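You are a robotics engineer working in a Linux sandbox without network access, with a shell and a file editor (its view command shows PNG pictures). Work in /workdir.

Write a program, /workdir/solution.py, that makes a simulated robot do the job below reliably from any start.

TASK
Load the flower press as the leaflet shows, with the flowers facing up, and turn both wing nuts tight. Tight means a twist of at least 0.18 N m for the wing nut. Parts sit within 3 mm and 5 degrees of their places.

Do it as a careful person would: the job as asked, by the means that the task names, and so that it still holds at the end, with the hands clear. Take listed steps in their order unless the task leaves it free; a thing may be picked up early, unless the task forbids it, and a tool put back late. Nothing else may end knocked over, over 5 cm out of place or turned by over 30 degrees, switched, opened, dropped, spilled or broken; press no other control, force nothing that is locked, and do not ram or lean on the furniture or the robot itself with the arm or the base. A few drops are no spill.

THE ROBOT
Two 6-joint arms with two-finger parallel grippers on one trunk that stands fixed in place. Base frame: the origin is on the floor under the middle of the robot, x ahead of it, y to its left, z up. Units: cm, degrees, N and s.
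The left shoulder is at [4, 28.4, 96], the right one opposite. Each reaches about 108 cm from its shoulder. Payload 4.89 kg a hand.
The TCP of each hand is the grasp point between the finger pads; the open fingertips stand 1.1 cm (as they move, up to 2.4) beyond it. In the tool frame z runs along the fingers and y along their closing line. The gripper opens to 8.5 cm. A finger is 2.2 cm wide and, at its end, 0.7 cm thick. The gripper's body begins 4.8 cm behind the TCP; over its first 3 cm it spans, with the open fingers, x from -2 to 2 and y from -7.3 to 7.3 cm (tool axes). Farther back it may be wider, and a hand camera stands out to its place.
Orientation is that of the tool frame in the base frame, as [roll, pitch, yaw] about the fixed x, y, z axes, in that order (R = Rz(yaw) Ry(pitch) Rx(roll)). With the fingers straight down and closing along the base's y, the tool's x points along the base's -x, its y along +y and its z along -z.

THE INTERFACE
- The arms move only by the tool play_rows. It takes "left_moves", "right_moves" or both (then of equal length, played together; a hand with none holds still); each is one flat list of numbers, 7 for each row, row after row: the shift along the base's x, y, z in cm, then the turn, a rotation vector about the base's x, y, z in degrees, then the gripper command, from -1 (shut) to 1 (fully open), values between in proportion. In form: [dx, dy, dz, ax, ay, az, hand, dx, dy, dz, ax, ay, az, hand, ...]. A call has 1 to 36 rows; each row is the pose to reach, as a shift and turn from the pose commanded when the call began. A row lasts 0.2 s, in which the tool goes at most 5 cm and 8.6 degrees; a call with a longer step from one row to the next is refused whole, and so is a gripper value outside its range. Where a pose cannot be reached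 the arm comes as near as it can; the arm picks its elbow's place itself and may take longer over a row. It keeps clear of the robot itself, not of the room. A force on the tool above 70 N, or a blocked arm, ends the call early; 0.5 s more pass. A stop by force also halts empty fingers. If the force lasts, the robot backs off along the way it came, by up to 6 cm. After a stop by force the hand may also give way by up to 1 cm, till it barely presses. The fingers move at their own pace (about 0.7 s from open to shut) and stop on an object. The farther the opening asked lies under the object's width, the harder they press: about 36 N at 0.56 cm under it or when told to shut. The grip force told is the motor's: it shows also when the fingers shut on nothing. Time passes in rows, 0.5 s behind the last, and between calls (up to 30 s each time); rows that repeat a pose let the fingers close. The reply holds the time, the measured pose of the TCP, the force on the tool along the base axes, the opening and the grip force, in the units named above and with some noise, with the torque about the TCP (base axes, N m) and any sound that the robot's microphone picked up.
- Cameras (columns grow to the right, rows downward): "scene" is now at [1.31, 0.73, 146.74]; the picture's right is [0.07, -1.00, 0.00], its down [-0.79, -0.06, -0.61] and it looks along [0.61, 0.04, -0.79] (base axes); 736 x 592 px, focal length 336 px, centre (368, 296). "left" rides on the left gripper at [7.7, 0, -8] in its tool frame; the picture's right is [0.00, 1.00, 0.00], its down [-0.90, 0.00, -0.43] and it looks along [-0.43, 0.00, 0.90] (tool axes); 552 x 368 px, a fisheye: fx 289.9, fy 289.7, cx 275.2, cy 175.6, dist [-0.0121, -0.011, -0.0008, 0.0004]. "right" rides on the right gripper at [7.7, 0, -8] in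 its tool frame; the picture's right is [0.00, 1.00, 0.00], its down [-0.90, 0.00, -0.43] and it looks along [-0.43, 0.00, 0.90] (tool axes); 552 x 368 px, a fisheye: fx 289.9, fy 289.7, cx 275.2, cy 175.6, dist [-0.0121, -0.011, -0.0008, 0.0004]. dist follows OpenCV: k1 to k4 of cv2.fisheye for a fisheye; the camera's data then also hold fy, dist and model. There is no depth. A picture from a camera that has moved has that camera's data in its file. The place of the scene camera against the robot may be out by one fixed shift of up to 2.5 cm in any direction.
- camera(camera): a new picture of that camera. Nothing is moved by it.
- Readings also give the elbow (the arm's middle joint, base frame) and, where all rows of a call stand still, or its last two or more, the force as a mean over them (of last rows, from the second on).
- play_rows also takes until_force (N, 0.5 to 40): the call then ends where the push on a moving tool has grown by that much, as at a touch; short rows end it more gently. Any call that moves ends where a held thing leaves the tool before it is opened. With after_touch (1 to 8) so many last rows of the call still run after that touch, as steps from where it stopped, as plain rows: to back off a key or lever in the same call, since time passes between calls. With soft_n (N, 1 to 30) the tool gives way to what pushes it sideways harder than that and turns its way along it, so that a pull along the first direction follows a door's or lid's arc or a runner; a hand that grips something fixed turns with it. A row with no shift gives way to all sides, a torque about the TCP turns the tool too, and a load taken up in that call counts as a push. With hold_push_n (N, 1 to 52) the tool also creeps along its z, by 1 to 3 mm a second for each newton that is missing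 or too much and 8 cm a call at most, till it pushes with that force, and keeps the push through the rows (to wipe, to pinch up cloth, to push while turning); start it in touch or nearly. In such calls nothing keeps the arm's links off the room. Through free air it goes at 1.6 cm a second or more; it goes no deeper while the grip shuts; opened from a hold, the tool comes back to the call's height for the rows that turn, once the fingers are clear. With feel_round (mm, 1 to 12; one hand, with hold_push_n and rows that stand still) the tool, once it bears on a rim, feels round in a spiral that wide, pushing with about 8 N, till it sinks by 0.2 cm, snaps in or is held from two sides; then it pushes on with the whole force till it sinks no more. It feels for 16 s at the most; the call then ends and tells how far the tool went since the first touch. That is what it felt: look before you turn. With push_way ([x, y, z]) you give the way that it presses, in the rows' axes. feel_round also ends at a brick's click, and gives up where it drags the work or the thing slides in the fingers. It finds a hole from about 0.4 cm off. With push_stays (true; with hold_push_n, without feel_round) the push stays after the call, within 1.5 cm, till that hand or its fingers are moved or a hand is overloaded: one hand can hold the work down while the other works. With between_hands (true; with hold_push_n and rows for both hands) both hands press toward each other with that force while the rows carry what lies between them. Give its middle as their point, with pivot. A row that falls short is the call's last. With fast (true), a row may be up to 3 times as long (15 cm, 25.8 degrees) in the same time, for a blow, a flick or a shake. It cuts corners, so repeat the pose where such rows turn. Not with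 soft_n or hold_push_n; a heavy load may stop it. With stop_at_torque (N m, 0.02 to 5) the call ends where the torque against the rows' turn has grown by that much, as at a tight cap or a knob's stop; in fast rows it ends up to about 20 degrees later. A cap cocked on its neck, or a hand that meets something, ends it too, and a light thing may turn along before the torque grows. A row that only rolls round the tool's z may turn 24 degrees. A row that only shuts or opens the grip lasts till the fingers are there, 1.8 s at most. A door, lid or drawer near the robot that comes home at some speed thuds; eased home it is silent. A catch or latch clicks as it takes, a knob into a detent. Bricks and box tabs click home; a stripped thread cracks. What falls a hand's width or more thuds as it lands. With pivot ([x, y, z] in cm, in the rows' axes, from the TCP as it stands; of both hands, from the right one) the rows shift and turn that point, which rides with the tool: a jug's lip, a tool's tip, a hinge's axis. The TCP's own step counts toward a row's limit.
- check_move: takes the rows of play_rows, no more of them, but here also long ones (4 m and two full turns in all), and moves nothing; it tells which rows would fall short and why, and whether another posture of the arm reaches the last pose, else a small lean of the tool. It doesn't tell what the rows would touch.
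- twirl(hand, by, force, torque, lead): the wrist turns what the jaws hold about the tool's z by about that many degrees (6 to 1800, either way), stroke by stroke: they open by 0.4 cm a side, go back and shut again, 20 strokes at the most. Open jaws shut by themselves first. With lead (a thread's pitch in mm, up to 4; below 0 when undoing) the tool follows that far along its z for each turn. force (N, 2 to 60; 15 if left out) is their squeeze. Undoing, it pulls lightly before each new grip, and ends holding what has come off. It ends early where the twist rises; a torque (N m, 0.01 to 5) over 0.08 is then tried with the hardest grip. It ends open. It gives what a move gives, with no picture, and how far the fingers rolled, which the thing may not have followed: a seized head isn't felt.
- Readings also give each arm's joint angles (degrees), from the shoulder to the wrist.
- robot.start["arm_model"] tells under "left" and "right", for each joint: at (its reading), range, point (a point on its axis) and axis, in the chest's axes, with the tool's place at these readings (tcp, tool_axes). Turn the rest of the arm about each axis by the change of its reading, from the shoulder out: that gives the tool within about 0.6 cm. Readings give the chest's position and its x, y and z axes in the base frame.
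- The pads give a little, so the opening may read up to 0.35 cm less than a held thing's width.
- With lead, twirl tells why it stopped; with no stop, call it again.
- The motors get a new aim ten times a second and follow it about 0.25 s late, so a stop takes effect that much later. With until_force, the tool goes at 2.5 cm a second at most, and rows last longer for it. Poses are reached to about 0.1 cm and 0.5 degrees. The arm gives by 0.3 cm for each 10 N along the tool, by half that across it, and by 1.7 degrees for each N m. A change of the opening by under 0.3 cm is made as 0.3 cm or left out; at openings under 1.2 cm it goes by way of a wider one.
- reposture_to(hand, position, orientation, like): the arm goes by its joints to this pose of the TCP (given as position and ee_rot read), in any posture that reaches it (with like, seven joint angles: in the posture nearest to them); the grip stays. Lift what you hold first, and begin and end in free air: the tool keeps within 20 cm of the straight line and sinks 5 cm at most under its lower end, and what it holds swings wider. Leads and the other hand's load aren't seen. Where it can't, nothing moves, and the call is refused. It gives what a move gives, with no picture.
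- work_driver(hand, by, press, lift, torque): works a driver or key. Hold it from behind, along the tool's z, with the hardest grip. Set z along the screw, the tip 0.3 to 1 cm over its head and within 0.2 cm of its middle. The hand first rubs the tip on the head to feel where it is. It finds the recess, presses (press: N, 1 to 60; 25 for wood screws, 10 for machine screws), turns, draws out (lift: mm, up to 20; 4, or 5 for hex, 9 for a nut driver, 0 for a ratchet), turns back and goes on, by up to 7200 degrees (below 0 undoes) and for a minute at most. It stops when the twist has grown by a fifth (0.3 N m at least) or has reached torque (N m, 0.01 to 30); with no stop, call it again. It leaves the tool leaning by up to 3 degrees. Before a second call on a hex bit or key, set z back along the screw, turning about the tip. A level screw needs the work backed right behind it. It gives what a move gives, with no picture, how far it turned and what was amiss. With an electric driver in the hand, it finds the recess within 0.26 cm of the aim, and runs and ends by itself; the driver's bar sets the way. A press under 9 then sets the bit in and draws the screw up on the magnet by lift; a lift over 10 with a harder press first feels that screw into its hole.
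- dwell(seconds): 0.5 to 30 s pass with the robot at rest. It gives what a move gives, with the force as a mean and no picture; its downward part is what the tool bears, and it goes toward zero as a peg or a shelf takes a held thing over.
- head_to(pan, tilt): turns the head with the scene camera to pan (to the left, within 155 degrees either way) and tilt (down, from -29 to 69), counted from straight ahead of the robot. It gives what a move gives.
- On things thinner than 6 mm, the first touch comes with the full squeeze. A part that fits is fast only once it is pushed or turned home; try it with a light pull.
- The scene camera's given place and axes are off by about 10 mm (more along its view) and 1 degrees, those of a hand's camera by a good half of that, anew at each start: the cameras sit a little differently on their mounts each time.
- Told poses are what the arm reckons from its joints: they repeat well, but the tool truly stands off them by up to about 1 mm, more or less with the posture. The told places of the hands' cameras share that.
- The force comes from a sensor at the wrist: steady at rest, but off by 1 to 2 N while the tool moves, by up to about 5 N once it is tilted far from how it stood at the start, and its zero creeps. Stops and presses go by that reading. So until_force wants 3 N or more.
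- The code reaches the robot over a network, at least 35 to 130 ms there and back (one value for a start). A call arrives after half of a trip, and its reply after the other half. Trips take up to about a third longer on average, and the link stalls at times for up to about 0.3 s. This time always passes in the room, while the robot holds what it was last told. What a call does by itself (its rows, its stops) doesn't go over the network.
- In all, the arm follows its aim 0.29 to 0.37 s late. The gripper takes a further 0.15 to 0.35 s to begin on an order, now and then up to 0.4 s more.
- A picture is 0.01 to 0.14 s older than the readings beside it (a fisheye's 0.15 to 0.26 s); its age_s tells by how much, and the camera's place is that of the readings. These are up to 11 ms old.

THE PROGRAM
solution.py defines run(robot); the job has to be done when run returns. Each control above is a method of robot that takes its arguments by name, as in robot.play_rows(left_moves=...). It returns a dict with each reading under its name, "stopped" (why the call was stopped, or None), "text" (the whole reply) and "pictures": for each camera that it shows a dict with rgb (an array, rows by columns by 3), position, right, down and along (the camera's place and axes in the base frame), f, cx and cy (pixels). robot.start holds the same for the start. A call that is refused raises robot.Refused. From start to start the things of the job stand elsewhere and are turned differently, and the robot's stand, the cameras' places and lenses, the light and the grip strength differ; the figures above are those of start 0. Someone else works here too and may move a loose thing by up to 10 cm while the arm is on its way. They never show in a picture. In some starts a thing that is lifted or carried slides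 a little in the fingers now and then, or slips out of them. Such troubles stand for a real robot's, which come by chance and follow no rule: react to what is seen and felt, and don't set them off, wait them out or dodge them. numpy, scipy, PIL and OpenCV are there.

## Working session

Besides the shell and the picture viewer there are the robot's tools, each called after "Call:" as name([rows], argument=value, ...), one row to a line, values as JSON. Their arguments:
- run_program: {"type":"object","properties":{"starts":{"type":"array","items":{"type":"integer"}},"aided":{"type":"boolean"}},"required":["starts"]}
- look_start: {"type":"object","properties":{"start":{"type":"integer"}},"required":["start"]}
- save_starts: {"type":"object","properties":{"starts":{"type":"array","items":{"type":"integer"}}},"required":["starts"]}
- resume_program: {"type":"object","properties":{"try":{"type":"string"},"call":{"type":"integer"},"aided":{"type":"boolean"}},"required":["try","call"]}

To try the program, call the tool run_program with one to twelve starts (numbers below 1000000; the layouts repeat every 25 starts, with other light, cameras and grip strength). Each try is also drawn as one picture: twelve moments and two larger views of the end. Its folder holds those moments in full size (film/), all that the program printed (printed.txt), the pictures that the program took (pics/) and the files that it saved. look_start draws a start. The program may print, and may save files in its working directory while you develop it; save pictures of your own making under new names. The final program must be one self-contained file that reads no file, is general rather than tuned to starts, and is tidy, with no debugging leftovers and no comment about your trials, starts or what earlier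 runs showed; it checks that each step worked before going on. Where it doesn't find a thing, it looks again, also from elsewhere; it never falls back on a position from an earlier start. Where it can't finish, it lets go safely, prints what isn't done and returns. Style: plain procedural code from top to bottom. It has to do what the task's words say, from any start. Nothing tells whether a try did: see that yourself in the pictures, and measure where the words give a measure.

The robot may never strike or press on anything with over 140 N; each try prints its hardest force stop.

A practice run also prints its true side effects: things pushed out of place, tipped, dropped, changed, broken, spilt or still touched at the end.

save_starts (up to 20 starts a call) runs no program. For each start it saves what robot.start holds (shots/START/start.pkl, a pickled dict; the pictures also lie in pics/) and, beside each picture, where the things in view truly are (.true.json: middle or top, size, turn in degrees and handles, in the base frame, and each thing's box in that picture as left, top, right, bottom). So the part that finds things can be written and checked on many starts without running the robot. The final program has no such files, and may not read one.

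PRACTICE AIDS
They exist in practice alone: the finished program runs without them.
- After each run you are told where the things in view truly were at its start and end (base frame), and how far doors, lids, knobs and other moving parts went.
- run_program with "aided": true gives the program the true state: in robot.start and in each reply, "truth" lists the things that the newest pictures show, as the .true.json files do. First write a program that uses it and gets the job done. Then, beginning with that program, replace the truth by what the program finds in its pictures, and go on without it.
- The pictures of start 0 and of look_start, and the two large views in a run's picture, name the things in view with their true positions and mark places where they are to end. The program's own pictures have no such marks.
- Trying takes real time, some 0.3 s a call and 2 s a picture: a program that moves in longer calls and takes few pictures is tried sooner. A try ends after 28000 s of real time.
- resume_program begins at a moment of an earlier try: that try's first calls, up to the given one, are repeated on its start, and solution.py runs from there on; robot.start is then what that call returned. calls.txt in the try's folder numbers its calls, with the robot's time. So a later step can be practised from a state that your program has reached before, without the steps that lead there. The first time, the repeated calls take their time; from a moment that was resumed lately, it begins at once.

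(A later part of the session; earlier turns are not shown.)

```bash
cd /workdir && cat src/d_small.py src/e_survey.py
```

```text
# ---------------------------------------------------------------- washers and nuts in pictures

def wood_tint(view):
    """The board's green/blue in a picture."""
    spots = np.array(list(product(np.linspace(-0.45, 0.45, 40), np.linspace(-0.45, 0.45, 20), [0]))) * (*BOARD, 0)
    values = sample(view, carried(W.board, spots))[:, 2]
    return np.nanmedian(values) if np.isfinite(values).any() else np.nan


def goldness(view, tint):
    """1 for the nuts' brass, -1 for anything else, 0 where nothing is seen."""
    return np.nan_to_num(np.clip((tint[..., 2] - wood_tint(view) - 0.3) / 0.15, -1, 1))


def nut_spots(view, centre, radius):
    """The middles of clearly brass patches that are about as large as a nut."""
    pitch = 0.15
    image, points = top_view(view, centre, radius, pitch)
    gold = cv2.morphologyEx((goldness(view, image) > 0).astype(np.uint8), cv2.MORPH_CLOSE, np.ones((4, 4)))
    count, labels, stats, _ = cv2.connectedComponentsWithStats(gold)
    patches = [labels == label for label in range(1, count)
               if 1.3 < stats[label, 4] * pitch ** 2 < 11 and stats[label, 2:4].max() * pitch < 7.5]
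    return [points[patch].mean(0) for patch in patches if np.nanpercentile(image[patch, 2], 80) > wood_tint(view) + 0.65]


def washer_spots(view, centre, radius):
    """The middles of grey discs as large as a washer."""
    pitch = 0.15
    image, points = top_view(view, centre, radius, pitch)
    image = cv2.blur(np.nan_to_num(image - (0, 0, wood_tint(view))).astype(np.float32), (2, 2))
    inside, outside = (np.array([np.roll(image, np.rint(way[:2] * reach / pitch).astype(int), (0, 1))
                                 for way in ring(12)]) for reach in (0.8, 1.45))
    steps = (inside - outside) * np.float32((0.4, 1.5, 1.5))
    heading = steps.sum(0)
    heading /= norm(heading, axis=-1, keepdims=True) + 1e-6
    score = np.tanh((steps * heading).sum(-1) / 0.15).mean(0) * (inside[..., 2].mean(0) < -0.12)
    spots = []
    for row, column in np.argwhere((score > 0.7) & (score == cv2.dilate(score, np.ones((15, 15), np.uint8)))):
        pose, share = fit([view], level(points[row, column]), washer_outline, (1, 1, 0.3, 0.1, 0.1, 0.01),
                          (0.3, 0.2, 0.12), needed=30)
        spots += [place(pose)] * bool(share > 0.86)
    return spots


def meeting_point(views, points, near):
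    """Where the sight lines from the views to their points meet; near settles what they leave open."""
    matrix, vector = 0.01 * np.eye(3), 0.01 * near
    for view, point in zip(views, points):
        along = (point - place(view.pose)) / norm(point - place(view.pose))
        across = np.eye(3) - np.outer(along, along)
        matrix, vector = matrix + across, vector + across @ point
    return np.linalg.solve(matrix, vector)


def pinpoint(views, spots_in, near):
    """The place of the small thing that is nearest to a point, if two views or more show it, or None."""
    sightings = [(view, min(spots, key=lambda spot: norm(spot - near)))
                 for view in views for spots in [spots_in(view, near, 6)] if spots]
    return meeting_point(*zip(*sightings), near) if len(sightings) > 1 else None


def nut_windows(views, centre, zoom=3):
    """Enlarged cuts of the views round a point, as goldness."""
    windows = []
    for view in views:
        half = 2.9 * view.focal[0] / norm(centre - place(view.pose))
        corner, steps = project(view, centre) - half, np.arange(0, 2 * half, 1 / zoom)
        gold = goldness(view, pick_pixels(view.tint, corner + np.dstack(np.meshgrid(steps, steps))))
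        windows.append((view, corner, zoom, gold.astype(np.float32), np.maximum(gold, 0).sum() + 1))
    return windows


def nut_overlap(windows, pose, pieces=nut_pieces()):
    """How well a nut at a pose covers the brass in the windows and nothing else; 1 at best."""
    shares = []
    for view, corner, zoom, gold, area in windows:
        mask = np.zeros(gold.shape, np.uint8)
        for piece in pieces:
            pixels = (project(view, carried(pose, piece)) - corner) * zoom * 16
            cv2.fillConvexPoly(mask, cv2.convexHull(pixels.astype(np.int32)), 1, shift=4)
        shares.append(cv2.mean(gold, mask)[0] * cv2.countNonZero(mask) / area)
    return np.mean(shares)


def refine_nut(windows, pose, freedom):
    """The pose near the given one, within about the freedom, that matches the windows best, and how well."""
    def moved(free):
        six = np.zeros(6)
        six[used] = free * freedom[used]
        return shift(six[:3]) @ shift(middle) @ twist(six[3:]) @ shift(-middle) @ pose

    freedom, middle = np.array(freedom, float), carried(pose, Z * HUB_RADIUS)
    used = np.flatnonzero(freedom)
    simplex = 0.6 * np.vstack([np.zeros(len(used)), np.eye(len(used))])
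    best = minimize(lambda free: 0.003 * free @ free - nut_overlap(windows, moved(free)), simplex[0], method="Nelder-Mead",
                    options={"initial_simplex": simplex, "xatol": 0.03, "fatol": 0.002, "maxfev": 300})
    return moved(best.x), nut_overlap(windows, moved(best.x))


def nut_pose(views, centre):
    """The pose of the nut at a point, standing or lying, and how well it matches the views."""
    windows = nut_windows(views, centre)
    attitudes = [twist(Z * yaw) for yaw in range(0, 180, 15)]
    attitudes += [twist(Z * yaw) @ twist(X * 90) @ twist(Z * roll) for yaw in range(0, 360, 15) for roll in (-19, 0, 19)]
    guesses = sorted((shift(centre) @ attitude @ shift(-Z * 0.8) for attitude in attitudes),
                     key=lambda pose: -nut_overlap(windows, pose))
    guesses = guesses[:3] + [next(pose for pose in guesses if (tilt_of(pose) < 45) == upright) for upright in (True, False)]
    pose, _ = max((refine_nut(windows, pose, (0.25, 0.25, 0.25, 12, 12, 15)) for pose in guesses), key=lambda found: found[1])
    if pose[2, 2] > cosd(15):
        return refine_nut(windows, level(place(pose), yaw_of(pose)), (0.15, 0.15, 0.15, 0, 0, 8))
    pose = pose @ twist(Z * 180 * (pose[2, 1] < 0))
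    return refine_nut(windows, pose, (0.15, 0.15, 0.15, 8, 8, 8))


# ---------------------------------------------------------------- finding the kit

def cards_in(view, centre, radius):
    """The layers that a picture shows around a point, with their tops at about that point's height."""
    cards = []
    for pose in find_oblongs(view, centre, radius, BLOTTER):
        kind = kind_of(view, pose, BLOTTER)
        if kind:
            guesses = [pose @ shift(X * along) for along in (0, 0.9, -0.9)]
            pose, share = best_fit([view], guesses, card_outline(kind), (2, 2, 0.8, 2, 2, 5), needed=100)
            if share > 0.88 and kind_of(view, pose, size_of(kind)) == kind:
                sight = place(pose) - place(view.pose)
                cards.append(SimpleNamespace(kind=kind, pose=pose, lost=False, merit=-sight[2] / norm(sight) ** 2))
    return cards


def fit_base(view, pose, height_freedom=0.1):
    """Fits the outline of the press, as far as the layers on it and a held part leave it in sight."""
    held = [] if W.held is None else [box(view.tool @ W.held.grip @ shift(-Z * 0.2), size_of(W.held.kind) + 0.4)]
    freedom = (2, 2, height_freedom, 0.02, 0.02, 5)
    for outline, reaches, margin in ((press_outline, (0.6, 0.35), -0.2), (base_outline, (0.2, 0.12), 0.4)):
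        view.covers = held + [box(pose, (*BLOTTER[:2] + margin, stack_height() - 0.05))] * bool(W.stack)
        pose, share = fit([view], pose, outline, freedom, reaches, needed=24, apart=True)
    view.covers = held
    if W.stack:
        share = min(share, 0.15 + fit([view], pose, top_outline, freedom, (0.25, 0.12), needed=24)[1])
    view.covers = []
    return level(place(pose), yaw_of(pose)), share


def base_near(view, pose, height_freedom=0.1):
    """The best fit of the press from first guesses round a pose."""
    best = pose, -1.0
    for aside in tries_round(0.45)[1:6]:
        if best[1] < 0.9:
            best = max(best, fit_base(view, pose @ shift(aside), height_freedom), key=lambda found: found[1])
    return best


def base_in(view, centre, radius):
    """The pose of the press's base, if a picture shows it, or the layer on top of it, around a point."""
    for size in [BASE] + [np.append(BLOTTER[:2], stack_height())] * bool(W.stack):
        for guess in find_oblongs(view, centre * (1, 1, 0) + Z * (W.top + size[2]), radius, size, least=2.2):
            pose, share = base_near(view, guess, 0.3 if W.stack else 0.8)
            if share > 0.72 and (W.stack or kind_of(view, pose, BASE) == "plate"):
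                return pose
    return None


def note_kit(view, centre, radius=45):
    """Adds what a picture shows to what is known; of two sightings of one thing, the closer counts."""
    for card in cards_in(view, centre * (1, 1, 0) + Z * (W.top + RAIL[2] + BLOTTER[2]), radius):
        same = [known for known in W.loose if norm(place(known.pose) - place(card.pose)) < 6]
        if all(card.merit > known.merit for known in same):
            W.loose = [known for known in W.loose if all(known is not one for one in same)] + [card]
    base = base_in(view, centre, radius)
    W.base = W.base if base is None else base


def facing(pose):
    """The same oblong's pose with its y axis pointing away from the robot."""
    return pose if pose[:2, 1] @ place(pose)[:2] > 0 else pose @ twist(Z * 180)


def find_kit():
    """Looks from high up, from more and more places, till the base and all layers are seen; gives the views."""
    scene = W.robot.start["pictures"]["scene"]
    eye, along = np.array(scene["position"]), np.array(scene["along"])
    centre = eye + along * (W.top - eye[2]) / min(along[2], -0.5)
    views = [make_view(W.robot.start["pictures"][hand], hand) for hand in HANDS]
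    for W.top in W.top + np.array([0, -4, 4, -8, 8, 0]):
        for view in views:
            note_kit(view, centre)
        if W.loose:
            break
    for count, (side, ahead) in enumerate([(20, 0), (0, 12), (0, -12), (32, -10), (32, 10), (10, 20)]):
        for hand in HANDS:
            yaw = yaw_of(facing(W.loose[0].pose)) if W.loose else -90 - 30 * count
            target = carried(level(centre, yaw), (-side * W.arm[hand].side, ahead, 0))
            with suppress(Trouble):
                views.append(look_at(hand, target, 40, yaw + 90 + np.array([0, 30, -30]), FULL_OPEN))
                note_kit(views[-1], centre)
        if W.base is not None and all(len(loose(kind)) >= ORDER.count(kind) for kind in ORDER):
            return views
    raise Trouble("not all parts of the press are in sight")


def lay_out_board():
    """The layers' racks fill the board's corners: that gives the board's place."""
    cards = [card for kind in set(ORDER)
             for card in sorted(loose(kind), key=lambda card: -card.merit)[:ORDER.count(kind)]]
    heading = np.degrees(np.angle(sum(np.exp(2j * np.radians(yaw_of(card.pose))) for card in cards))) / 2
    spots = carried(twist(-Z * heading), [place(card.pose) for card in cards])
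    middle = carried(twist(Z * heading), (spots.min(0) + spots.max(0)) / 2)
    W.board = facing(level((*middle[:2], W.top), heading))
    for card in cards:
        yaw = yaw_of(card.pose) + 180 * (card.pose[:3, 0] @ W.board[:3, 0] < 0)
        card.pose = level((*place(card.pose)[:2], W.top + RAIL[2]), yaw)
    W.base = level((*place(W.base)[:2], W.top), yaw_of(W.base))
    W.loose, W.racks = cards, [card.pose for card in cards]
    survey_obstacles()


def adjust(hand, seen):
    """Fits the camera's seat on its hand and the layers' poses together to the edges seen."""
    def residuals(trial):
        for view, _, _ in seen:
            view.pose = view.told @ nudge(trial[1:7])
        poses = {index: W.loose[index].pose @ nudge(trial[7 + 6 * rank:]) for rank, index in enumerate(used)}
        return trial[0] + np.concatenate([misses(view, poses[index], edges) for view, index, edges in seen])

    used = sorted({index for _, index, _ in seen})
    freedom = np.array([0.3, 0.5, 0.5, 0.5, 0.6, 0.6, 0.6] + [2, 2, 2, 0.1, 0.1, 3] * len(used))
    free = np.concatenate([[0], W.mount[hand], np.zeros(6 * len(used))])
    for scale in (8.0, 2.0, 0.7):
        free = descend(residuals, free, freedom, np.concatenate([edges.sizes for _, _, edges in seen]), scale)
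    W.mount[hand] = free[1:7]
    for rank, index in enumerate(used):
        W.loose[index].pose = W.loose[index].pose @ nudge(free[7 + 6 * rank:])
    return [W.loose[index] for index in used]


def cards_seen(hand, views, centre):
    """The edges of the known layers around a point in each of the views."""
    seen = []
    for view in views:
        view.pose = view.told @ nudge(W.mount[hand])
        found = cards_in(view, centre + Z * BLOTTER[2], 14)
        for index, card in enumerate(W.loose):
            if norm(place(card.pose) - centre) < 12:
                same = [one.pose for one in found if norm(place(one.pose) - place(card.pose)) < 3.5]
                guess = shift(place(same[0])) @ axes(card.pose) if same else card.pose
                pose, share = fit([view], guess, card_outline(card.kind), (2, 2, 1, 2, 2, 3), needed=90)
                if share > 0.9:
                    seen.append((view, index, crossings(view, pose, card_outline(card.kind), 0.12)))
    return seen


def calibrate(hand):
    """Finds how a camera sits on its hand from views of some layers in many poses; gives the board's height."""
    def discomfort(card):
        return (abs(norm((place(card.pose) - W.arm[hand].root)[:2]) - 55)
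                + 1.5 * abs(carried(inv(W.board), place(card.pose))[1] + 3) + 30 * (card.kind == "plate"))

    for card in sorted(W.loose, key=discomfort)[:4]:
        centre, views = place(card.pose), []
        heading = yaw_ahead(hand, centre)
        for yaw, tilt, height in ((140, -22, 17), (90, 14, 20), (45, -24, 24), (0, 18, 17), (0, -20, 15),
                                  (-45, 0, 22), (-90, -24, 16), (-140, 12, 22)):
            with suppress(Trouble):
                views.append(look_at(hand, centre, height, heading + yaw + np.array([0, 20, -20]), FULL_OPEN,
                                     ahead=18, tilts=(tilt, 0)))
        for enough in (2, 3, 6):
            seen = cards_seen(hand, views, centre)
            if len({id(view) for view, _, _ in seen}) < enough:
                break
            used = adjust(hand, seen)
        else:
            return min(one.pose[2, 3] for one in used) - RAIL[2]
    raise Trouble(f"the {hand} camera could not be calibrated")


def survey():
    """Finds the board, the base and the layers, and calibrates both hand cameras on them."""
    views = find_kit()
    lay_out_board()
    W.top = np.mean([calibrate(hand) for hand in HANDS])
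    for card in W.loose:
        card.merit /= 2
    for view in views:
        view.pose = view.told @ nudge(W.mount[view.hand])
        note_kit(view, place(W.board))
    lay_out_board()
```

```bash
cd /workdir && cat src/f_grip.py src/g_layers.py
```

```text
# ---------------------------------------------------------------- taking and placing

def holding(hand, width, tolerance=0.3):
    return abs(opening(hand) - width) < tolerance and W.reply[hand + "_gripper_force"] > 4


def underside(thing):
    return carried(thing.pose, shape_of(thing.kind))[:, 2].min()


def grip_cost(hand, thing, grasp, spread, rise=7.0):
    """How hard a grasp is for the arm, how tight for the open fingers, and whether it has failed before."""
    cost = strain_at(hand, grasp, rise)
    if np.isinf(cost):
        return cost
    standing = [(pose, half) for pose, half in things_on_board(but=thing)
                if pose[2, 3] + np.abs(pose[2, :3]) @ half > underside(thing) + 0.3]
    points = np.vstack([carried(grasp @ shift(-Z * back), fingers(spread)) for back in (0, 1.5, 3)])
    room = gaps(points, standing).min() if standing else 1.0
    failed = sum(norm(place(grasp) - place(one)) < 1 and norm(turn_of(inv(one) @ grasp)) < 12 for one in W.missed)
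    return cost + 3 * failed + 3 * max(0, 0.7 - room) if room > 0.15 else np.inf


def take(hand, thing, grasp, spread, width, approach=Z):
    """Comes in on a thing along a direction, feeling for what it lies on; grips it, checks that and lifts it."""
    W.spread = spread
    W.missed.append(grasp)
    travel(hand, shift(approach * 3) @ grasp, spread)
    settle(hand, shift(approach * 1.5) @ grasp)
    advance, clear = (tip(width) - tip(spread)) * -(grasp[:3, 2] @ approach), 0.0
    if move(hand, shift(-approach * (advance + 0.2)) @ grasp, step=0.15, until_force=4):
        clear = max(0.0, (place(measured(hand)) - place(grasp)) @ approach + advance + 0.02)
        if clear > advance + 0.8:
            raise Trouble(f"the fingers met something on the way to the {thing.kind}")
    settle(hand, shift(approach * clear) @ grasp)
    set_opening(hand, max(0.0, width - 0.8))
    if not holding(hand, width):
        raise Trouble(f"the fingers did not get hold of the {thing.kind}")
    W.missed.pop()
    short = place(inv(measured(hand)) @ grasp) * (1, 0, 1)
    thing.grip, thing.width, W.held = shift(short) @ inv(grasp) @ thing.pose, width, thing
    forget(thing)
    lift(hand, 3)
    if not holding(hand, width):
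        raise Trouble(f"the {thing.kind} has slipped out")


def let_go(hand, retreat=Z * 4):
    """Opens the hand and draws it back; what it held is a loose part again."""
    if W.held is not None:
        W.held.pose = measured(hand) @ W.held.grip
        W.loose.append(W.held)
        W.held = None
        survey_obstacles()
    set_opening(hand, max(W.spread, W.width[hand]))
    move(hand, shift(retreat) @ W.aim[hand])


def lower_onto(hand, goal, floor):
    """Lowers the held thing to its goal, or till the fingertips are just over the floor beside it."""
    pose = goal @ inv(W.held.grip)
    lowest = carried(pose, fingers(opening(hand)))[:, 2].min()
    if move(hand, shift(Z * max(0.03, floor + 0.12 - lowest)) @ pose, step=0.3, until_force=8):
        lift(hand, 0.1)


def free_places(kind, attitudes, but=None):
    """Clear places on the board for a part in the given attitudes, cheap where they are near the press's front."""
    wanted = np.array([np.clip(carried(inv(W.board), place(W.base))[0], -8, 8), -8, 0])
    spots = carried(W.board, list(product(np.arange(-33, 34, 3), np.arange(-12, 13, 3), [0])))
    clear = gaps(spots, things_on_board(but))
    places = []
    for spot, room in zip(spots[clear > 3.5], clear[clear > 3.5]):
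        cost = norm(carried(inv(W.board), spot) - wanted) / 12 + max(0, 7 - room) / 3
        places += [(cost, shift(spot - Z * carried(attitude, shape_of(kind))[:, 2].min()) @ attitude)
                   for attitude in attitudes]
    return sorted(places, key=lambda option: option[0])


def best_place(hand, thing, grip, places, spread):
    """The cheapest of the places that the hand can bring a thing to with a grip; a nut has to be taken up there again."""
    best = np.inf, None
    for cost, pose in places:
        there = SimpleNamespace(kind=thing.kind, pose=pose)
        if cost < best[0]:
            cost += grip_cost(hand, there, pose @ inv(grip), spread, 5)
        if cost < best[0] and thing.kind == "nut":
            there.pose = level(place(pose), yaw_of(pose)) if tilt_of(pose) < 45 else pose
            cost += cheapest(hub_grasps(there) if tilt_of(pose) < 45 else wing_grasps(there))[0] / 2
        best = cheapest([best, (cost, pose)])
    return best


def empty_racks():
    return [rack @ twist(Z * way) for rack, way in product(W.racks, (0, 180))
            if all(norm(place(rack) - place(card.pose)) > 7.5 for card in loose(*ORDER))]


def set_down(hand, goal=None, retreat=Z * 4):
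    """Puts the held thing down at a goal, else a layer on an empty rack and a small part on a free place."""
    thing = W.held
    if goal is None:
        attitudes = [twist(Z * yaw) @ axes(measured(hand) @ thing.grip) for yaw in range(0, 360, 30)]
        places = [(0, rack) for rack in empty_racks()] if thing.kind in ORDER else free_places(thing.kind, attitudes)
        _, goal = best_place(hand, thing, thing.grip, places, W.spread)
        if goal is None:
            raise Trouble(f"there is no place to put the {thing.kind} down")
    travel(hand, shift(Z * 2) @ goal @ inv(thing.grip))
    settle(hand, shift(Z * 1.2) @ goal @ inv(thing.grip))
    lower_onto(hand, goal, W.top)
    let_go(hand, retreat)


def press_flat(hand, point):
    """Pushes a part that hangs cocked down to a point, with room for a bolt between the fingers; True if it goes."""
    gap = 1.0
    _, pose = cheapest((strain_at(hand, pose) + wrist_cost(hand, pose), pose)
                       for pose in (shift(point + Z * tip(gap)) @ down(yaw) for yaw in range(0, 360, 30)))
    travel(hand, shift(Z * 3) @ pose, gap)
    settle(hand, shift(Z * 2) @ pose)
    move(hand, shift(-Z * 0.3) @ pose, step=0.15, until_force=12)
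    left = measured(hand)[2, 3] - pose[2, 3]
    lift(hand, 4)
    return abs(left) < 0.25


# ---------------------------------------------------------------- aiming at the press

def note_base(pose):
    """Takes over a measured pose, keeping the base's way round."""
    W.base = level((*place(pose)[:2], W.top), yaw_of(pose) + 180 * (pose[:3, 0] @ W.base[:3, 0] < 0))
    W.astray = False
    survey_obstacles()


def search_base(hand):
    """Looks from higher and higher up for the press, which is not where it was."""
    for height in (24, 28, 34, 40):
        with suppress(Trouble):
            pose = base_in(look_at(hand, place(W.base), height, yaws_from(hand) + 70), place(W.base), height - 8)
            if pose is not None:
                return note_base(pose)
    raise Trouble("the press is not in sight")


def measure_base(hand, view):
    """Updates the base's pose from a picture; if it has been moved, finds it and says so."""
    pose, share = base_near(view, W.base)
    off = norm((place(pose) - place(W.base))[:2])
    W.astray = share < (0.5 if off < 0.25 else 0.7)
    moved = W.astray or off > 0.5
    if not W.astray:
        note_base(pose)
    elif W.held is not None and W.held.kind in ORDER:
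        raise Trouble("the press is not at its place")
    else:
        search_base(hand)
    return moved


def sight_base(hand):
    """Measures the base from close above, across its length so that a held layer leaves its ends in sight."""
    for _ in range(3):
        yaws = sorted(yaw_of(W.base) + np.array([90, -90]), key=lambda yaw: -cosd(yaw - swing_and_yaw(W.aim[hand])[1]))
        view = look_at(hand, place(W.base) + Z * BASE[2], 17, yaws, ahead=13)
        if not measure_base(hand, view):
            return view
    raise Trouble("the press does not stay in its place")


def check_grip(view):
    """Measures where the held thing sits now; it may have slid or swung between the pads."""
    thing = W.held
    if not holding(view.hand, thing.width):
        raise Trouble(f"the {thing.kind} has slipped out")
    pads = Z * (tip(thing.width) - 0.3)
    guesses = [view.tool @ shift(pads + X * slide) @ twist(Y * pitch) @ shift(-pads) @ thing.grip for pitch, slide in
               ((0, 0), (5, 0), (-5, 0), (0, 0.5), (0, -0.5), (11, 0), (-11, 0), (18, 0), (-18, 0))]
    if thing.kind == "nut":
        pose, share = nut_in_hand(view, guesses[0])
    elif thing.kind == "washer":
        pose, share = best_fit([view], guesses[:1] + guesses[3:5], washer_outline, (0.5, 0.05, 0.02, 0.05, 0.3, 0.01),
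                               reaches=(0.3, 0.2, 0.1), needed=16)
    else:
        pose, share = best_fit([view], guesses, card_outline(thing.kind), (0.5, 0.2, 0.3, 0.1, 4, 1),
                               reaches=(0.4, 0.25, 0.12))
    if share > 0.6:
        thing.grip = inv(view.tool) @ pose
    elif thing.kind in ORDER:
        raise Trouble(f"the held {thing.kind} layer can't be made out")


def line_up(hand, seat):
    """Brings the held thing to a pose given in the base's frame, after a fresh look at both."""
    check_grip(sight_base(hand))
    over = W.base @ seat @ inv(W.held.grip)
    travel(hand, shift(Z * 1.5) @ over)
    settle(hand, over)


def tries_round(step):
    """Offsets to try one after the other: none, twice, then rings around."""
    return np.vstack([np.zeros((2, 3)), step * ring(4)[[0, 2, 1, 3]], 1.8 * step * ring(8)[1::2]])


# ---------------------------------------------------------------- the layers

CARD_SPREAD = 7.2


def card_grip(card, yaw, tilt=0.0, lean=0.0, offset=0.0):
    """The tool's pose in a layer's frame for a grip across its width, as deep as the board allows."""
    room = card.pose[2, 3] - W.top + 0.05 - 1.1 * abs(sind(tilt)) - 3.4 * abs(sind(lean))
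    depth = min(0.75 - size_of(card.kind)[2], room)
    return level(-Z * depth, yaw) @ shift(X * (offset - 1.0)) @ down(0, tilt, lean) @ shift(-Z * tip(BLOTTER[1]))


def on_rack(card):
    return tilt_of(card.pose) < 2.5 and any(
        abs(off[0]) < 3 and abs(off[1]) < 1.5 and abs(off[2]) < 0.25
        for off in (carried(inv(rack), place(card.pose)) for rack in W.racks))


def on_stack(card):
    """Whether a layer has both its holes on the bolts and is too far down to be taken alone."""
    off = inv(W.base) @ card.pose
    return norm(place(off)[:2]) < 0.6 and abs(off[1, 0]) < sind(3) and abs(off[2, 3] - stack_height()) < 0.6


def plan_direct(card):
    """The best way to carry a layer straight onto the bolts: cost, hand, grip and the way round.

    A blotter that lies flat is pinched best with the corners of tilted fingers.
    """
    best = np.inf, None, None, None
    liked = 0 if on_rack(card) or card.kind == "plate" else 16
    for offset, tilt, hand, yaw in product((0, -2.5, 2.5, -5, 5), (0, -8, 8, -16, 16), HANDS, (0, 180)):
        grip = card_grip(card, yaw, tilt, 0, offset)
        cost = abs(abs(tilt) - liked) / 6 + abs(offset) + 0.3 * (hand != W.worker)
        if cost < best[0]:
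            cost += grip_cost(hand, card, card.pose @ grip, CARD_SPREAD)
            for way in (0, 180):
                there = strain_at(hand, W.base @ level(Z * stack_height(), way) @ grip, 9)
                best = cheapest([best, (cost + there + (way != W.way), hand, grip, way)])
    return best


def plan_staging(card):
    """The best way to bring a far layer to an empty rack first: cost, hand, grip and that rack."""
    racks = [(plan_direct(SimpleNamespace(kind=card.kind, pose=rack))[0], rack) for rack in empty_racks()]
    best = np.inf, None, None, None
    for lean, offset, tilt, hand, yaw in product((0, -5, 5), (0, -3, -5, 4, 7), (0, -10, 10, -20, 20, -27), HANDS, (0, 180)):
        grip = card_grip(card, yaw, tilt, lean, offset)
        cost = 4 + abs(tilt) / 12 + abs(lean) / 3 + abs(offset) / 4
        cost += grip_cost(hand, card, card.pose @ grip, CARD_SPREAD, 4) if cost < best[0] else np.inf
        for onward, rack in racks:
            if cost + onward < best[0]:
                best = cheapest([best, (cost + onward + strain_at(hand, rack @ grip), hand, grip, rack)])
    return best


def note_card(card, pose):
    """Takes over a measured pose, keeping the layer's way round."""
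    pose = pose @ twist(Z * 180 * (pose[:3, 0] @ card.pose[:3, 0] < 0))
    card.pose, card.lost = pose if tilt_of(pose) > 2.5 else level(place(pose), yaw_of(pose)), False
    survey_obstacles()


def fit_card(view, card, guesses):
    """A layer's pose near the guesses, however it leans, and the share of its outline seen; none if of another kind."""
    outline = card_outline(card.kind)
    pose, share = best_fit([view], guesses, outline, (2, 2, 0.5, 0.5, 2, 5))
    if share < 0.9 or not on_rack(SimpleNamespace(pose=pose)):
        leaning = [guess @ twist(lean) for lean in (0 * X, 10 * Y, -10 * Y, 14 * X, -14 * X) for guess in (pose, guesses[0])]
        pose, share = best_fit([view], leaning, outline, (2, 2, 1.5, 8, 8, 5), reaches=(0.8, 0.5, 0.3, 0.2, 0.12), needed=90)
    return pose, share * (kind_of(view, pose, size_of(card.kind), things_on_board(but=card)) == card.kind)


def spot_card(card, view, centre, radius, enough=0.85):
    """Looks through a picture for a layer, wherever it may lie; True if it is there."""
    known = [one.pose for one in loose(*ORDER) if one is not card]
    known += [W.base @ shift(Z * (stack_height() - BLOTTER[2]))] * (W.stack[-1:] == [card.kind])
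    best = None, 0.0
    for height in (1.4, 0.4, 2.7, 4.0, 5.5):
        for guess in find_oblongs(view, centre * (1, 1, 0) + Z * (W.top + height), radius, BLOTTER, least=2.2):
            if best[1] < 0.9 and kind_of(view, guess, BLOTTER, things_on_board(but=card)) == card.kind:
                pose, share = fit_card(view, card, [guess @ shift(X * along) for along in (0, 0.9, -0.9)])
                if all(norm(place(pose) - place(one)) > 1.5 or abs(pose[:3, 0] @ one[:3, 1]) > 0.2 for one in known):
                    best = max(best, (pose, share), key=lambda found: found[1])
    if best[1] > enough:
        note_card(card, best[0])
    return best[1] > enough


def search_card(card):
    """Looks for a layer that is not where it was, first nearby from several sides and then all over the board."""
    targets = [place(card.pose)] * 3 + list(carried(W.board, list(product((0, -24, 24), (-6, 6), [0]))))
    for count, target in enumerate(targets):
        hand = nearer_hand(target)
        with suppress(Trouble):
            view = look_at(hand, target, 30, yaws_from(hand) + 60, FULL_OPEN)
            if spot_card(card, view, target, 22, 0.85 if count < 2 else 0.72):
                return
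    raise Trouble(f"the {card.kind} layer is not in sight")


def sight_card(hand, card, grasp):
    """Measures a layer from close above; True if it lies where it was thought to."""
    before = card.pose
    yaws = swing_and_yaw(grasp)[1] + np.array([0, 30, -30, 180, 90, -90])
    view = look_at(hand, place(card.pose), 19, yaws, FULL_OPEN, ahead=22)
    pose, share = fit_card(view, card, [card.pose @ shift(aside) for aside in tries_round(0.7)[1:6]])
    if share > (0.85 if on_rack(card) else 0.7):
        note_card(card, pose)
        return norm(place(card.pose) - place(before)) < 1.5 and norm(turn_of(inv(before) @ card.pose)) < 8
    card.lost = not spot_card(card, view, place(card.pose), 12)
    return False


def thread_card(hand, way):
    """Puts the held layer's holes over the bolts and lets it down onto the stack."""
    for aside in tries_round(0.13)[:6]:
        line_up(hand, level(aside + Z * (BOLT_TOP + 0.5), way))
        grip, over = W.held.grip, W.aim[hand]
        if not lift(hand, -1.5, step=0.1, until_force=10):
            check_grip(look(hand))
            if abs(turn_of(inv(grip) @ W.held.grip)[1]) < 2.5:
                W.held.grip = grip
                lower_onto(hand, shift(Z * (stack_height() - BOLT_TOP - 0.5)) @ over @ grip, W.top + stack_height())
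                W.spread = 6.8
                let_go(hand, Z * 6)
                return
        move(hand, shift(Z * 3) @ over, step=1.0)
    raise Trouble("the layer's holes miss the bolts")


def confirm_card(hand, card, way):
    """Checks from above that the layer lies flat on the stack, and counts it as loaded."""
    seat = level(Z * stack_height(), way)
    view = look_at(hand, place(W.base @ seat), 19, None, FULL_OPEN, ahead=22)
    W.stack.append(card.kind)
    try:
        if measure_base(hand, view):
            view = look_at(hand, place(W.base @ seat), 19, None, FULL_OPEN, ahead=22)
        pose, share = fit([view], W.base @ seat, card_outline(card.kind), (1, 1, 0.5, 0.5, 2, 3), (0.25, 0.2, 0.12))
        off = inv(W.base @ seat) @ pose
        if share < 0.6 or norm(place(off)[:2]) > 0.35 or abs(off[2, 3]) > 0.5 or tilt_of(off) > 2.5:
            raise Trouble(f"the {card.kind} layer does not lie on the stack")
    except Trouble:
        W.stack.pop()
        card.lost = True
        raise
    W.way = way
    forget(card)


def load_layer(kind):
    """One go at bringing a layer of a kind onto the stack; False if it only got nearer."""
    for card in loose(kind):
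        if card.lost:
            search_card(card)
        if on_stack(card):
            top = carried(W.base, Z * (stack_height() + size_of(kind)[2]))
            card.lost = not press_flat(nearer_hand(top), top)
            if not card.lost:
                W.stack.append(kind)
                forget(card)
                survey_obstacles()
            return not card.lost
    cards = [card for card in loose(kind) if not on_rack(card)] or loose(kind)
    plans = [(*plan_direct(card), card, True) for card in cards]
    if cheapest(plans)[0] > 4:
        plans += [(*plan_staging(card), card, False) for card in cards]
    cost, hand, grip, goal, card, direct = cheapest(plans)
    if np.isinf(cost):
        card.lost = True
        raise Trouble(f"the {kind} layer is out of reach")
    if not sight_card(hand, card, card.pose @ grip):
        return False
    take(hand, card, card.pose @ grip, CARD_SPREAD, BLOTTER[1])
    if direct:
        thread_card(hand, goal)
        confirm_card(hand, card, goal)
    else:
        set_down(hand, goal)
    return direct
```

```bash
cd /workdir && cat src/h_washers.py src/i_nuts.py src/z_run.py
```

```text
# ---------------------------------------------------------------- the washers

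WASHER_SPREAD, WASHER_FLATS = 3.2, 2.05


def note_small(view, centre):
    """Adds the washers and nuts that a picture shows around a point, unless they are known or already fitted."""
    for kind, spots_in, fitted in (("washer", washer_spots, W.washers), ("nut", nut_spots, W.nuts)):
        for spot in spots_in(view, centre * (1, 1, 0) + Z * (W.top + 0.7), 24):
            x, y, _ = carried(inv(W.board), spot)
            taken = [bolt(side, BOLT_TOP) for side in fitted] + [place(one.pose) for one in loose(kind)]
            sight = (spot - place(view.pose)) / norm(spot - place(view.pose))
            if (abs(x) < BOARD[0] / 2 + 8 and -BOARD[1] / 2 - 8 < y < BOARD[1] / 2 + 3
                    and all(norm(np.cross(point - spot, sight)) > 2.5 for point in taken)):
                W.loose.append(SimpleNamespace(kind=kind, pose=shift(spot - Z * size_of(kind)[2] / 2), lost=False))
    survey_obstacles()


def find_small(kind):
    """A loose washer or nut; looks where one was lost, then over the board from more and more sides."""
    def doubts(thing):
        return sum(norm((place(thing.pose) - dud)[:2]) < 2 for dud in W.duds)

    lost = [place(thing.pose) for thing in loose(kind) if thing.lost]
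    W.loose = [thing for thing in W.loose if not (thing.lost and thing.kind == kind)]
    spots = [(14, -8, 0), (-14, -8, 0), (0, 10, 0), (28, 8, 0), (-28, 8, 0), (28, -12, 0), (-28, -12, 0)]
    for count, target in enumerate(lost + list(carried(W.board, spots))):
        if count >= len(lost) and any(doubts(thing) < 2 for thing in loose(kind)):
            break
        hand = nearer_hand(target)
        with suppress(Trouble):
            note_small(look_at(hand, target, 28, yaws_from(hand) + 45, FULL_OPEN), target)
    if not loose(kind):
        raise Trouble(f"no loose {kind} is in sight")
    return min(loose(kind), key=lambda thing: 100 * doubts(thing) + norm(place(thing.pose) - place(W.aim[W.worker])))


def give_up_on(thing):
    """A thing is not at its place: it has to be searched for."""
    W.duds.append(place(thing.pose))
    thing.lost = True
    return False


def sight_washer(hand, washer, yaw):
    """Measures a washer from two sides; False if it is not near its place."""
    views = look_round(hand, place(washer.pose), yaw, (90, 0))
    guesses = [washer.pose]
    centre = pinpoint(views, washer_spots, place(washer.pose))
    guesses += [] if centre is None else [shift(centre)]
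    pose, share = best_fit(views, guesses, washer_outline, (1, 1, 1, 4, 4, 0.01), reaches=(0.4, 0.25, 0.12))
    if share < 0.7:
        return give_up_on(washer)
    washer.pose = pose if tilt_of(pose) > 8 else shift(place(pose))
    survey_obstacles()
    return True


def washer_grip(tilt):
    """The tool's pose in a washer's frame for a grip across it; tilted fingers take it with their lower corner."""
    corner = np.clip(tilt / 20, -1, 1)
    return shift(Z * (0.12 * abs(corner) - 0.42)) @ down(0, tilt) @ shift((-1.1 * corner, 0, -tip(WASHER_FLATS)))


def plan_washer(washer, side):
    """The best way to bring a washer onto a bolt: cost, hand, the grip's heading and tilt, the heading at the bolt.

    Fingers that point back let the camera see the washer from above, and only they can pinch one that lies flat.
    """
    best = np.inf, None, None, None, None
    seat = W.base @ shift((side * BOLT_X, 0, stack_height()))
    tilts = (-35, -45, -26, 0, 26) if on_peg(washer) else (-45, -55, -35, 35, -26)
    for (rank, tilt), hand in product(enumerate(tilts), HANDS):
        cost = rank + 0.3 * (hand != W.worker)
        if cost < best[0]:
            here = cheapest((grip_cost(hand, washer, washer.pose @ twist(Z * yaw) @ washer_grip(tilt), WASHER_SPREAD, 4)
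                             + wrist_cost(hand, washer.pose @ twist(Z * yaw) @ washer_grip(tilt)), yaw)
                            for yaw in yaw_of(W.board) - yaw_of(washer.pose) + np.arange(22.5, 360, 45))
            there = cheapest((strain_at(hand, seat @ twist(Z * yaw) @ washer_grip(tilt)) + abs(cosd(yaw)), yaw)
                             for yaw in range(0, 360, 30))
            best = cheapest([best, (cost + here[0] + there[0], hand, here[1], tilt, there[1])])
    return best


def on_peg(washer):
    return 0.5 < washer.pose[2, 3] - W.top < 1.2 and tilt_of(washer.pose) < 8


def thread_washer(hand, side, yaw):
    """Lets the held washer down over a bolt."""
    for aside in tries_round(0.16):
        line_up(hand, level(aside + (side * BOLT_X, 0, BOLT_TOP + 0.4), yaw))
        tips = carried(W.aim[hand], fingers(WASHER_FLATS))[:, 2].min()
        lift(hand, W.top + stack_height() + 0.06 - tips, step=0.06, until_force=4)
        if (measured(hand) @ W.held.grip)[2, 3] < W.top + BOLT_TOP - 0.27:
            let_go(hand)
            return
        lift(hand, 2.5, step=1.0)
    raise Trouble("the washer misses the bolt")


def fit_washer(side):
    """One go at putting a washer on a bolt; False if it has to be tried again."""
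    washer = find_small("washer")
    cost, hand, yaw, _, _ = plan_washer(washer, side)
    if np.isinf(cost):
        hand, yaw = nearer_hand(place(washer.pose)), 0
    if not sight_washer(hand, washer, yaw):
        return False
    if norm((place(washer.pose) - bolt(side, 0))[:2]) > 0.45:
        cost, hand, yaw, tilt, yaw_there = plan_washer(washer, side)
        if np.isinf(cost):
            give_up_on(washer)
            raise Trouble("the washer is out of reach")
        washer.pose = washer.pose @ twist(Z * yaw)
        take(hand, washer, washer.pose @ washer_grip(tilt), WASHER_SPREAD, WASHER_FLATS)
        if on_peg(washer):
            W.pegs.append(place(washer.pose) * (1, 1, 0) + Z * W.top)
        thread_washer(hand, side, yaw_there)
        washer.pose = shift(bolt(side, stack_height()))
        if not sight_washer(hand, washer, swing_and_yaw(W.aim[hand])[1] - 90):
            return False
    off = place(washer.pose) - bolt(side, stack_height())
    if norm(off[:2]) > 0.45:
        return False
    if abs(off[2]) > 0.3 or tilt_of(washer.pose) > 16:
        press_flat(hand, bolt(side, stack_height() + WASHER[2]))
        washer.pose = shift(bolt(side, stack_height()))
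        return False
    W.washers.append(side)
    forget(washer)
    return True


# ---------------------------------------------------------------- the wing nuts

WING_SPREAD, HUB_SPREAD, CLEAR_OF_WINGS = 2.0, 3.0, 4.8


def sight_nut(hand, nut):
    """Measures how a nut stands or lies from three sides; False if it is not near its place."""
    near = carried(nut.pose, Z * 0.8)
    views = look_round(hand, near, yaw_ahead(hand, near), (-110, 110, 0))
    centre = pinpoint(views, nut_spots, near)
    if centre is None:
        return give_up_on(nut)
    pose, share = nut_pose(views, centre)
    if share < 0.6:
        return give_up_on(nut)
    nut.pose = pose
    if abs(underside(nut) - W.top) < 0.3:
        nut.pose = shift(Z * (W.top - underside(nut))) @ pose
    survey_obstacles()
    return True


def nut_in_hand(view, guess):
    """The held nut's pose and how well it matches; it can only have slid along the pads."""
    windows = nut_windows([view], carried(guess, Z * 0.8))
    slides = [shift(view.tool[:3, 0] * slide) @ guess for slide in np.arange(-0.8, 0.81, 0.04)]
    return max(((pose, nut_overlap(windows, pose)) for pose in slides), key=lambda found: found[1])


def wing_frame(wing):
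    """A frame in the middle of a wing, with x toward its tip and z into its face; the nut's y is up."""
    along, across = np.array([0.447 * wing, 0, 0.894]), np.array([0.894 * wing, 0, -0.447])
    frame = shift(1.7 * along + 0.615 * across)
    frame[:3, :3] = np.array([along, np.cross(-Y, along), -Y]).T
    return frame


def over_floor(grasp, floor):
    """The grasp drawn back along the fingers as far as keeps their tips off the floor, and how far that is."""
    lowest = min(carried(grasp, fingers(width))[:, 2].min() for width in (WING_WIDTH, WING_SPREAD))
    back = max(0.0, (floor + 0.06 - lowest) / -grasp[2, 2])
    return grasp @ shift(-Z * back), back


def wing_grasps(nut):
    """Grasps of a lying nut by a wing's edges, slanted so that it can be stood up: cost, hand and grasp."""
    plans = [(np.inf, None, None)]
    for slant, wing in product((20, 25, 15), SIDES):
        corner = nut.pose @ wing_frame(wing) @ shift((-0.6, 0, 0.25))
        grasp, back = over_floor(corner @ twist(-Y * slant) @ shift((1.1, 0, -tip(WING_WIDTH))), underside(nut))
        cost = abs(slant - 20) / 5 + 3 * back
        plans += [(cost + grip_cost(hand, nut, grasp, WING_SPREAD), hand, grasp) for hand in HANDS if back < 0.5]
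    return plans


def hub_grasp(nut, yaw, tilt=0.0):
    """The tool's pose for a grip from above on two flats of a standing nut's hub."""
    return nut.pose @ shift(Z * (0.28 + abs(sind(tilt)))) @ down(yaw, tilt) @ shift(-Z * tip(HUB_FLATS))


def hub_grasps(nut):
    """Grasps of a standing nut's hub beside the wings: cost, hand and the heading against the wings."""
    return [(grip_cost(hand, nut, hub_grasp(nut, yaw), HUB_SPREAD) + wrist_cost(hand, hub_grasp(nut, yaw)), hand, yaw)
            for hand, yaw in product(HANDS, (-22.5, 22.5, 157.5, 202.5))]


def plan_standing(nut):
    """The best way to take a lying nut and set it on its hub: cost, hand, grasp and goal."""
    best = np.inf, None, None, None
    places = free_places("nut", [twist(Z * yaw) @ twist(X * 22) for yaw in range(0, 360, 30)], but=nut)
    for cost, hand, grasp in sorted(wing_grasps(nut), key=lambda plan: plan[0]):
        cost += hand != W.worker
        if cost < best[0] - 0.5:
            there, goal = best_place(hand, nut, inv(grasp) @ nut.pose, places, WING_SPREAD)
            best = cheapest([best, (cost + there, hand, grasp, goal)])
    return best


def plan_shifting(nut):
    """The best way to take a nut from above, to bring it to a freer place: cost, hand, grasp, opening, width."""
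    plans = []
    for hand, wing, yaw, tilt in product(HANDS, SIDES, (0, 180), (0, -12, 12)):
        if tilt_of(nut.pose) < 15:
            grasp, spread, width = hub_grasp(nut, yaw + 22.5 * wing, tilt), HUB_SPREAD, HUB_FLATS
        else:
            middle = nut.pose @ wing_frame(wing)
            grasp = level(place(middle), yaw_of(middle)) @ shift((0.6, 0, -0.45)) @ down(yaw, tilt) @ shift(-Z * tip(WING_WIDTH))
            grasp, spread, width = over_floor(grasp, underside(nut))[0], WING_SPREAD, WING_WIDTH
            grasp = grasp if middle[2, 3] > carried(grasp, Z * tip(WING_WIDTH))[2] else None
        if grasp is not None:
            cost = abs(tilt) / 6 + (hand != W.worker) + max(0, 1 + underside(nut) - carried(nut.pose, (1.3 * wing, 0, 1.2))[2])
            plans.append((cost + grip_cost(hand, nut, grasp, spread, 4), hand, grasp, spread, width))
    return cheapest(plans + [(np.inf,) + (None,) * 4])


def plan_turning(hand, side):
    """The easiest half turn, and a little more, for a hand over a bolt: cost and the heading at its end."""
    poses = [shift(bolt(side, BOLT_TOP + 2.6)) @ down(yaw) for yaw in range(0, 360, 10)]
    costs = np.array([strain_at(hand, pose) + wrist_cost(hand, pose) for pose in poses] * 2)
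    wrists = [np.nan if posture(hand, pose) is None else posture(hand, pose)[0][5] for pose in poses] * 2
    return cheapest((costs[low:low + 21].max() if np.abs(np.diff(wrists[low:low + 21])).max() < 90 else np.inf, 10 * low)
                    for low in range(36))


def plan_threading(nut, side):
    """The best way to bring a standing nut to a bolt: cost, hand and the grasp's heading against the wings."""
    there = {hand: plan_turning(hand, side)[0] + (hand != W.worker) for hand in HANDS}
    return cheapest((cost + there[hand], hand, yaw) for cost, hand, yaw in hub_grasps(nut))


def turn_about(hand, axis, angle, lead=0.0, **options):
    """Turns the hand about a vertical axis, sinking by the lead for each clockwise turn."""
    steps = np.linspace(0, angle, int(abs(angle) / (24 if "fast" in options else 8)) + 2)[1:]
    return play(hand, [shift(Z * lead * step / 360) @ about(axis, step) @ W.aim[hand] for step in steps], **options)


def upward_force(hand):
    play(hand, [W.aim[hand]], rest=2)
    return W.reply[hand + "_force"][2]


def ease_off(hand):
    """Lets the arm stand where it is without pushing or pulling."""
    move(hand, shift(Z * (measured(hand)[2, 3] - W.aim[hand][2, 3])) @ W.aim[hand])


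def thread_nut(hand, side, yaw):
    """Sets the held nut on a bolt and turns it till a light pull shows that the thread has caught."""
    low = plan_turning(hand, side)[1]
    for aside in tries_round(0.2):
        line_up(hand, level(aside + (side * BOLT_X, 0, BOLT_TOP + 0.5), low + 185 - yaw - yaw_of(W.base)))
        free = upward_force(hand)
        if lift(hand, -1.1, step=0.1, until_force=4):
            axis = place(measured(hand) @ W.held.grip)
            turn_about(hand, axis, -185, hold_push_n=5)
            ease_off(hand)
            lift(hand, 0.35, step=0.1)
            if upward_force(hand) < free - 1.8:
                lift(hand, -0.35, step=0.1)
                wings = yaw_of(measured(hand) @ W.held.grip) - yaw_of(W.base)
                W.nuts[side] = SimpleNamespace(hand=hand, wings=wings, turned=185.0)
                W.base = shift((axis - bolt(side, 0)) * (0.5, 0.5, 0)) @ W.base
                W.held, W.spread = None, CLEAR_OF_WINGS
                let_go(hand, Z * 2)
                survey_obstacles()
                return
        lift(hand, 2.5, step=1.0)
    raise Trouble("the nut's thread does not catch")


def start_nut(side):
    """One go at getting a nut onto a bolt's thread; False if it only got nearer."""
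    nut = find_small("nut")
    hand = getattr(nut, "hand", None) or nearer_hand(place(nut.pose))
    if not sight_nut(hand, nut):
        return False
    standing = tilt_of(nut.pose) < 15
    plan = plan_threading(nut, side) if standing else plan_standing(nut)
    shifting = plan[0] > 9
    plan = cheapest([plan, plan_shifting(nut)]) if shifting else plan
    if np.isinf(plan[0]):
        give_up_on(nut)
        raise Trouble("the nut is out of reach")
    nut.hand = plan[1]
    if nut.hand != hand:
        return False
    if len(plan) == 5:
        take(hand, nut, *plan[2:])
        set_down(hand)
    elif not standing:
        grasp, goal = plan[2:]
        take(hand, nut, grasp, WING_SPREAD, WING_WIDTH, approach=-grasp[:3, 2])
        set_down(hand, goal, retreat=Z * 0.7 - 2.5 * (goal @ inv(nut.grip))[:3, 2])
        nut.pose = shift(place(goal) * (1, 1, 0) + Z * W.top)
    else:
        take(hand, nut, hub_grasp(nut, plan[2]), HUB_SPREAD, HUB_FLATS)
        thread_nut(hand, side, plan[2])
        return True
    return False


def pinch_wings(side, low):
    """Grips a fitted nut by the faces of its wings, as far back as the turning range allows; gives the room to turn."""
    nut = W.nuts[side]
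    room = 15 + (yaw_of(W.base) + nut.wings - low - 15) % 180
    hub = max(BOLT_TOP - 0.1 - PITCH * nut.turned / 360, stack_height() + WASHER[2]) + HUB_HEIGHT
    pose = shift(bolt(side, hub + 0.2 + tip(WING_THICK))) @ down(low + room)
    if norm(place(pose) - place(W.aim[nut.hand])) > 3:
        travel(nut.hand, shift(Z * 3) @ pose, CLEAR_OF_WINGS)
        settle(nut.hand, shift(Z * 2) @ pose)
    else:
        turn_about(nut.hand, place(W.aim[nut.hand]), (low + room - swing_and_yaw(W.aim[nut.hand])[1] + 60) % 360 - 60, fast=True)
    if move(nut.hand, pose, step=0.4, until_force=6):
        raise Trouble("the fingers met something at the nut")
    free = W.reply[nut.hand + "_ft_torque"][2]
    set_opening(nut.hand, 0.0)
    if not holding(nut.hand, WING_THICK + 0.2, 0.35):
        raise Trouble("the fingers did not get hold of the wings")
    return room, free


def turn_nut(side, angle, **options):
    """Turns a pinched nut clockwise and keeps count; True if its twist ended that early."""
    nut = W.nuts[side]
    before = swing_and_yaw(measured(nut.hand))[1]
    try:
        return turn_about(nut.hand, place(W.aim[nut.hand]), -angle, PITCH, **options)
    finally:
        turned = (before - swing_and_yaw(measured(nut.hand))[1] + 60) % 360 - 60
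        nut.wings, nut.turned = nut.wings - turned, nut.turned + turned


def run_down(side):
    """Turns a nut down its thread, half a turn at a time, till it bears on its washer."""
    hand = W.nuts[side].hand
    low = plan_turning(hand, side)[1]
    for _ in range(18):
        room, _ = pinch_wings(side, low)
        stopped = turn_nut(side, room, stop_at_torque=0.1)
        set_opening(hand, CLEAR_OF_WINGS)
        if stopped:
            lift(hand, 4)
            return True
    raise Trouble("the nut does not come down on its washer")


def tighten(side):
    """Turns a nut in small steps, pressing the press down so that it can't turn along, till the twist is reached."""
    hand = W.nuts[side].hand
    sight_base(hand)
    low = plan_turning(hand, side)[1]
    for _ in range(6):
        room, free = pinch_wings(side, low)
        play(hand, [W.aim[hand]], rest=6, hold_push_n=20)
        twists = []
        while room > 0 and max(twists, default=0) < TIGHT and opening(hand) < 0.85:
            step = 5 if twists[-1:] > [0.12] or not twists else 8
            turn_nut(side, step, rest=4, hold_push_n=20)
            twists.append(W.reply[hand + "_ft_torque"][2] - free)
            room -= step
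        ease_off(hand)
        set_opening(hand, CLEAR_OF_WINGS)
        if max(twists, default=0) > TIGHT * (0.75 if room > 0 else 1):
            lift(hand, 4)
            return True
    raise Trouble("the nut does not get tight")


# ---------------------------------------------------------------- the job

def begin(robot):
    W.robot, W.reply = robot, robot.start
    W.arm = {hand: learn_arm(hand) for hand in HANDS}
    W.aim = {hand: measured(hand) for hand in HANDS}
    W.width = {hand: FULL_OPEN for hand in HANDS}
    W.mount = {hand: np.zeros(6) for hand in HANDS}
    W.worker, W.held, W.spread = "right", None, FULL_OPEN
    W.top, W.base, W.astray = 75.0, None, False
    W.loose, W.racks, W.pegs = [], [], []
    W.stack, W.way, W.washers, W.nuts = [], 0, [], {}
    W.missed, W.duds = [], []
    W.obstacles = [box(np.eye(4), (400, 400, W.top + 26))]


def recover():
    """After a step has gone wrong: puts down what is still held and takes the hand clear."""
    hand, thing = W.worker, W.held
    if thing is not None and holding(hand, thing.width):
        with suppress(Trouble):
            lift(hand, 4)
        with suppress(Trouble):
            set_down(hand)
    if W.held is not None:
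        thing.lost = True
        thing.grip = inv(measured(hand)) @ level(place(measured(hand)) * (1, 1, 0) + Z * W.top, yaw_of(measured(hand) @ thing.grip))
    with suppress(Trouble):
        ease_off(hand)
        let_go(hand)
        if W.astray:
            search_base(hand)


def persist(step, argument, goes=14):
    """Repeats a step till it says that it is done."""
    reason = "it got no further"
    for _ in range(goes):
        try:
            if step(argument):
                return
        except Trouble as trouble:
            reason = str(trouble)
            print("Trying again:", reason)
            recover()
    raise Trouble(reason)


def run(robot):
    begin(robot)
    steps = [(f"loading layer {count} ({kind})", load_layer, kind) for count, kind in enumerate(ORDER, 1)]
    steps += [("fitting a washer", fit_washer, side) for side in SIDES]
    for side in SIDES:
        steps += [("starting a nut", start_nut, side), ("running a nut down", run_down, side)]
    steps += [("tightening a nut", tighten, side) for side in (1, -1, 1)]
    try:
        survey()
        while steps:
            persist(*steps[0][1:])
            steps.pop(0)
    except Trouble as trouble:
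        print(f"Stopped: {trouble}. Not done: {', '.join(name for name, _, _ in steps)}.")
    for hand in HANDS:
        with suppress(Trouble):
            park(hand)
```

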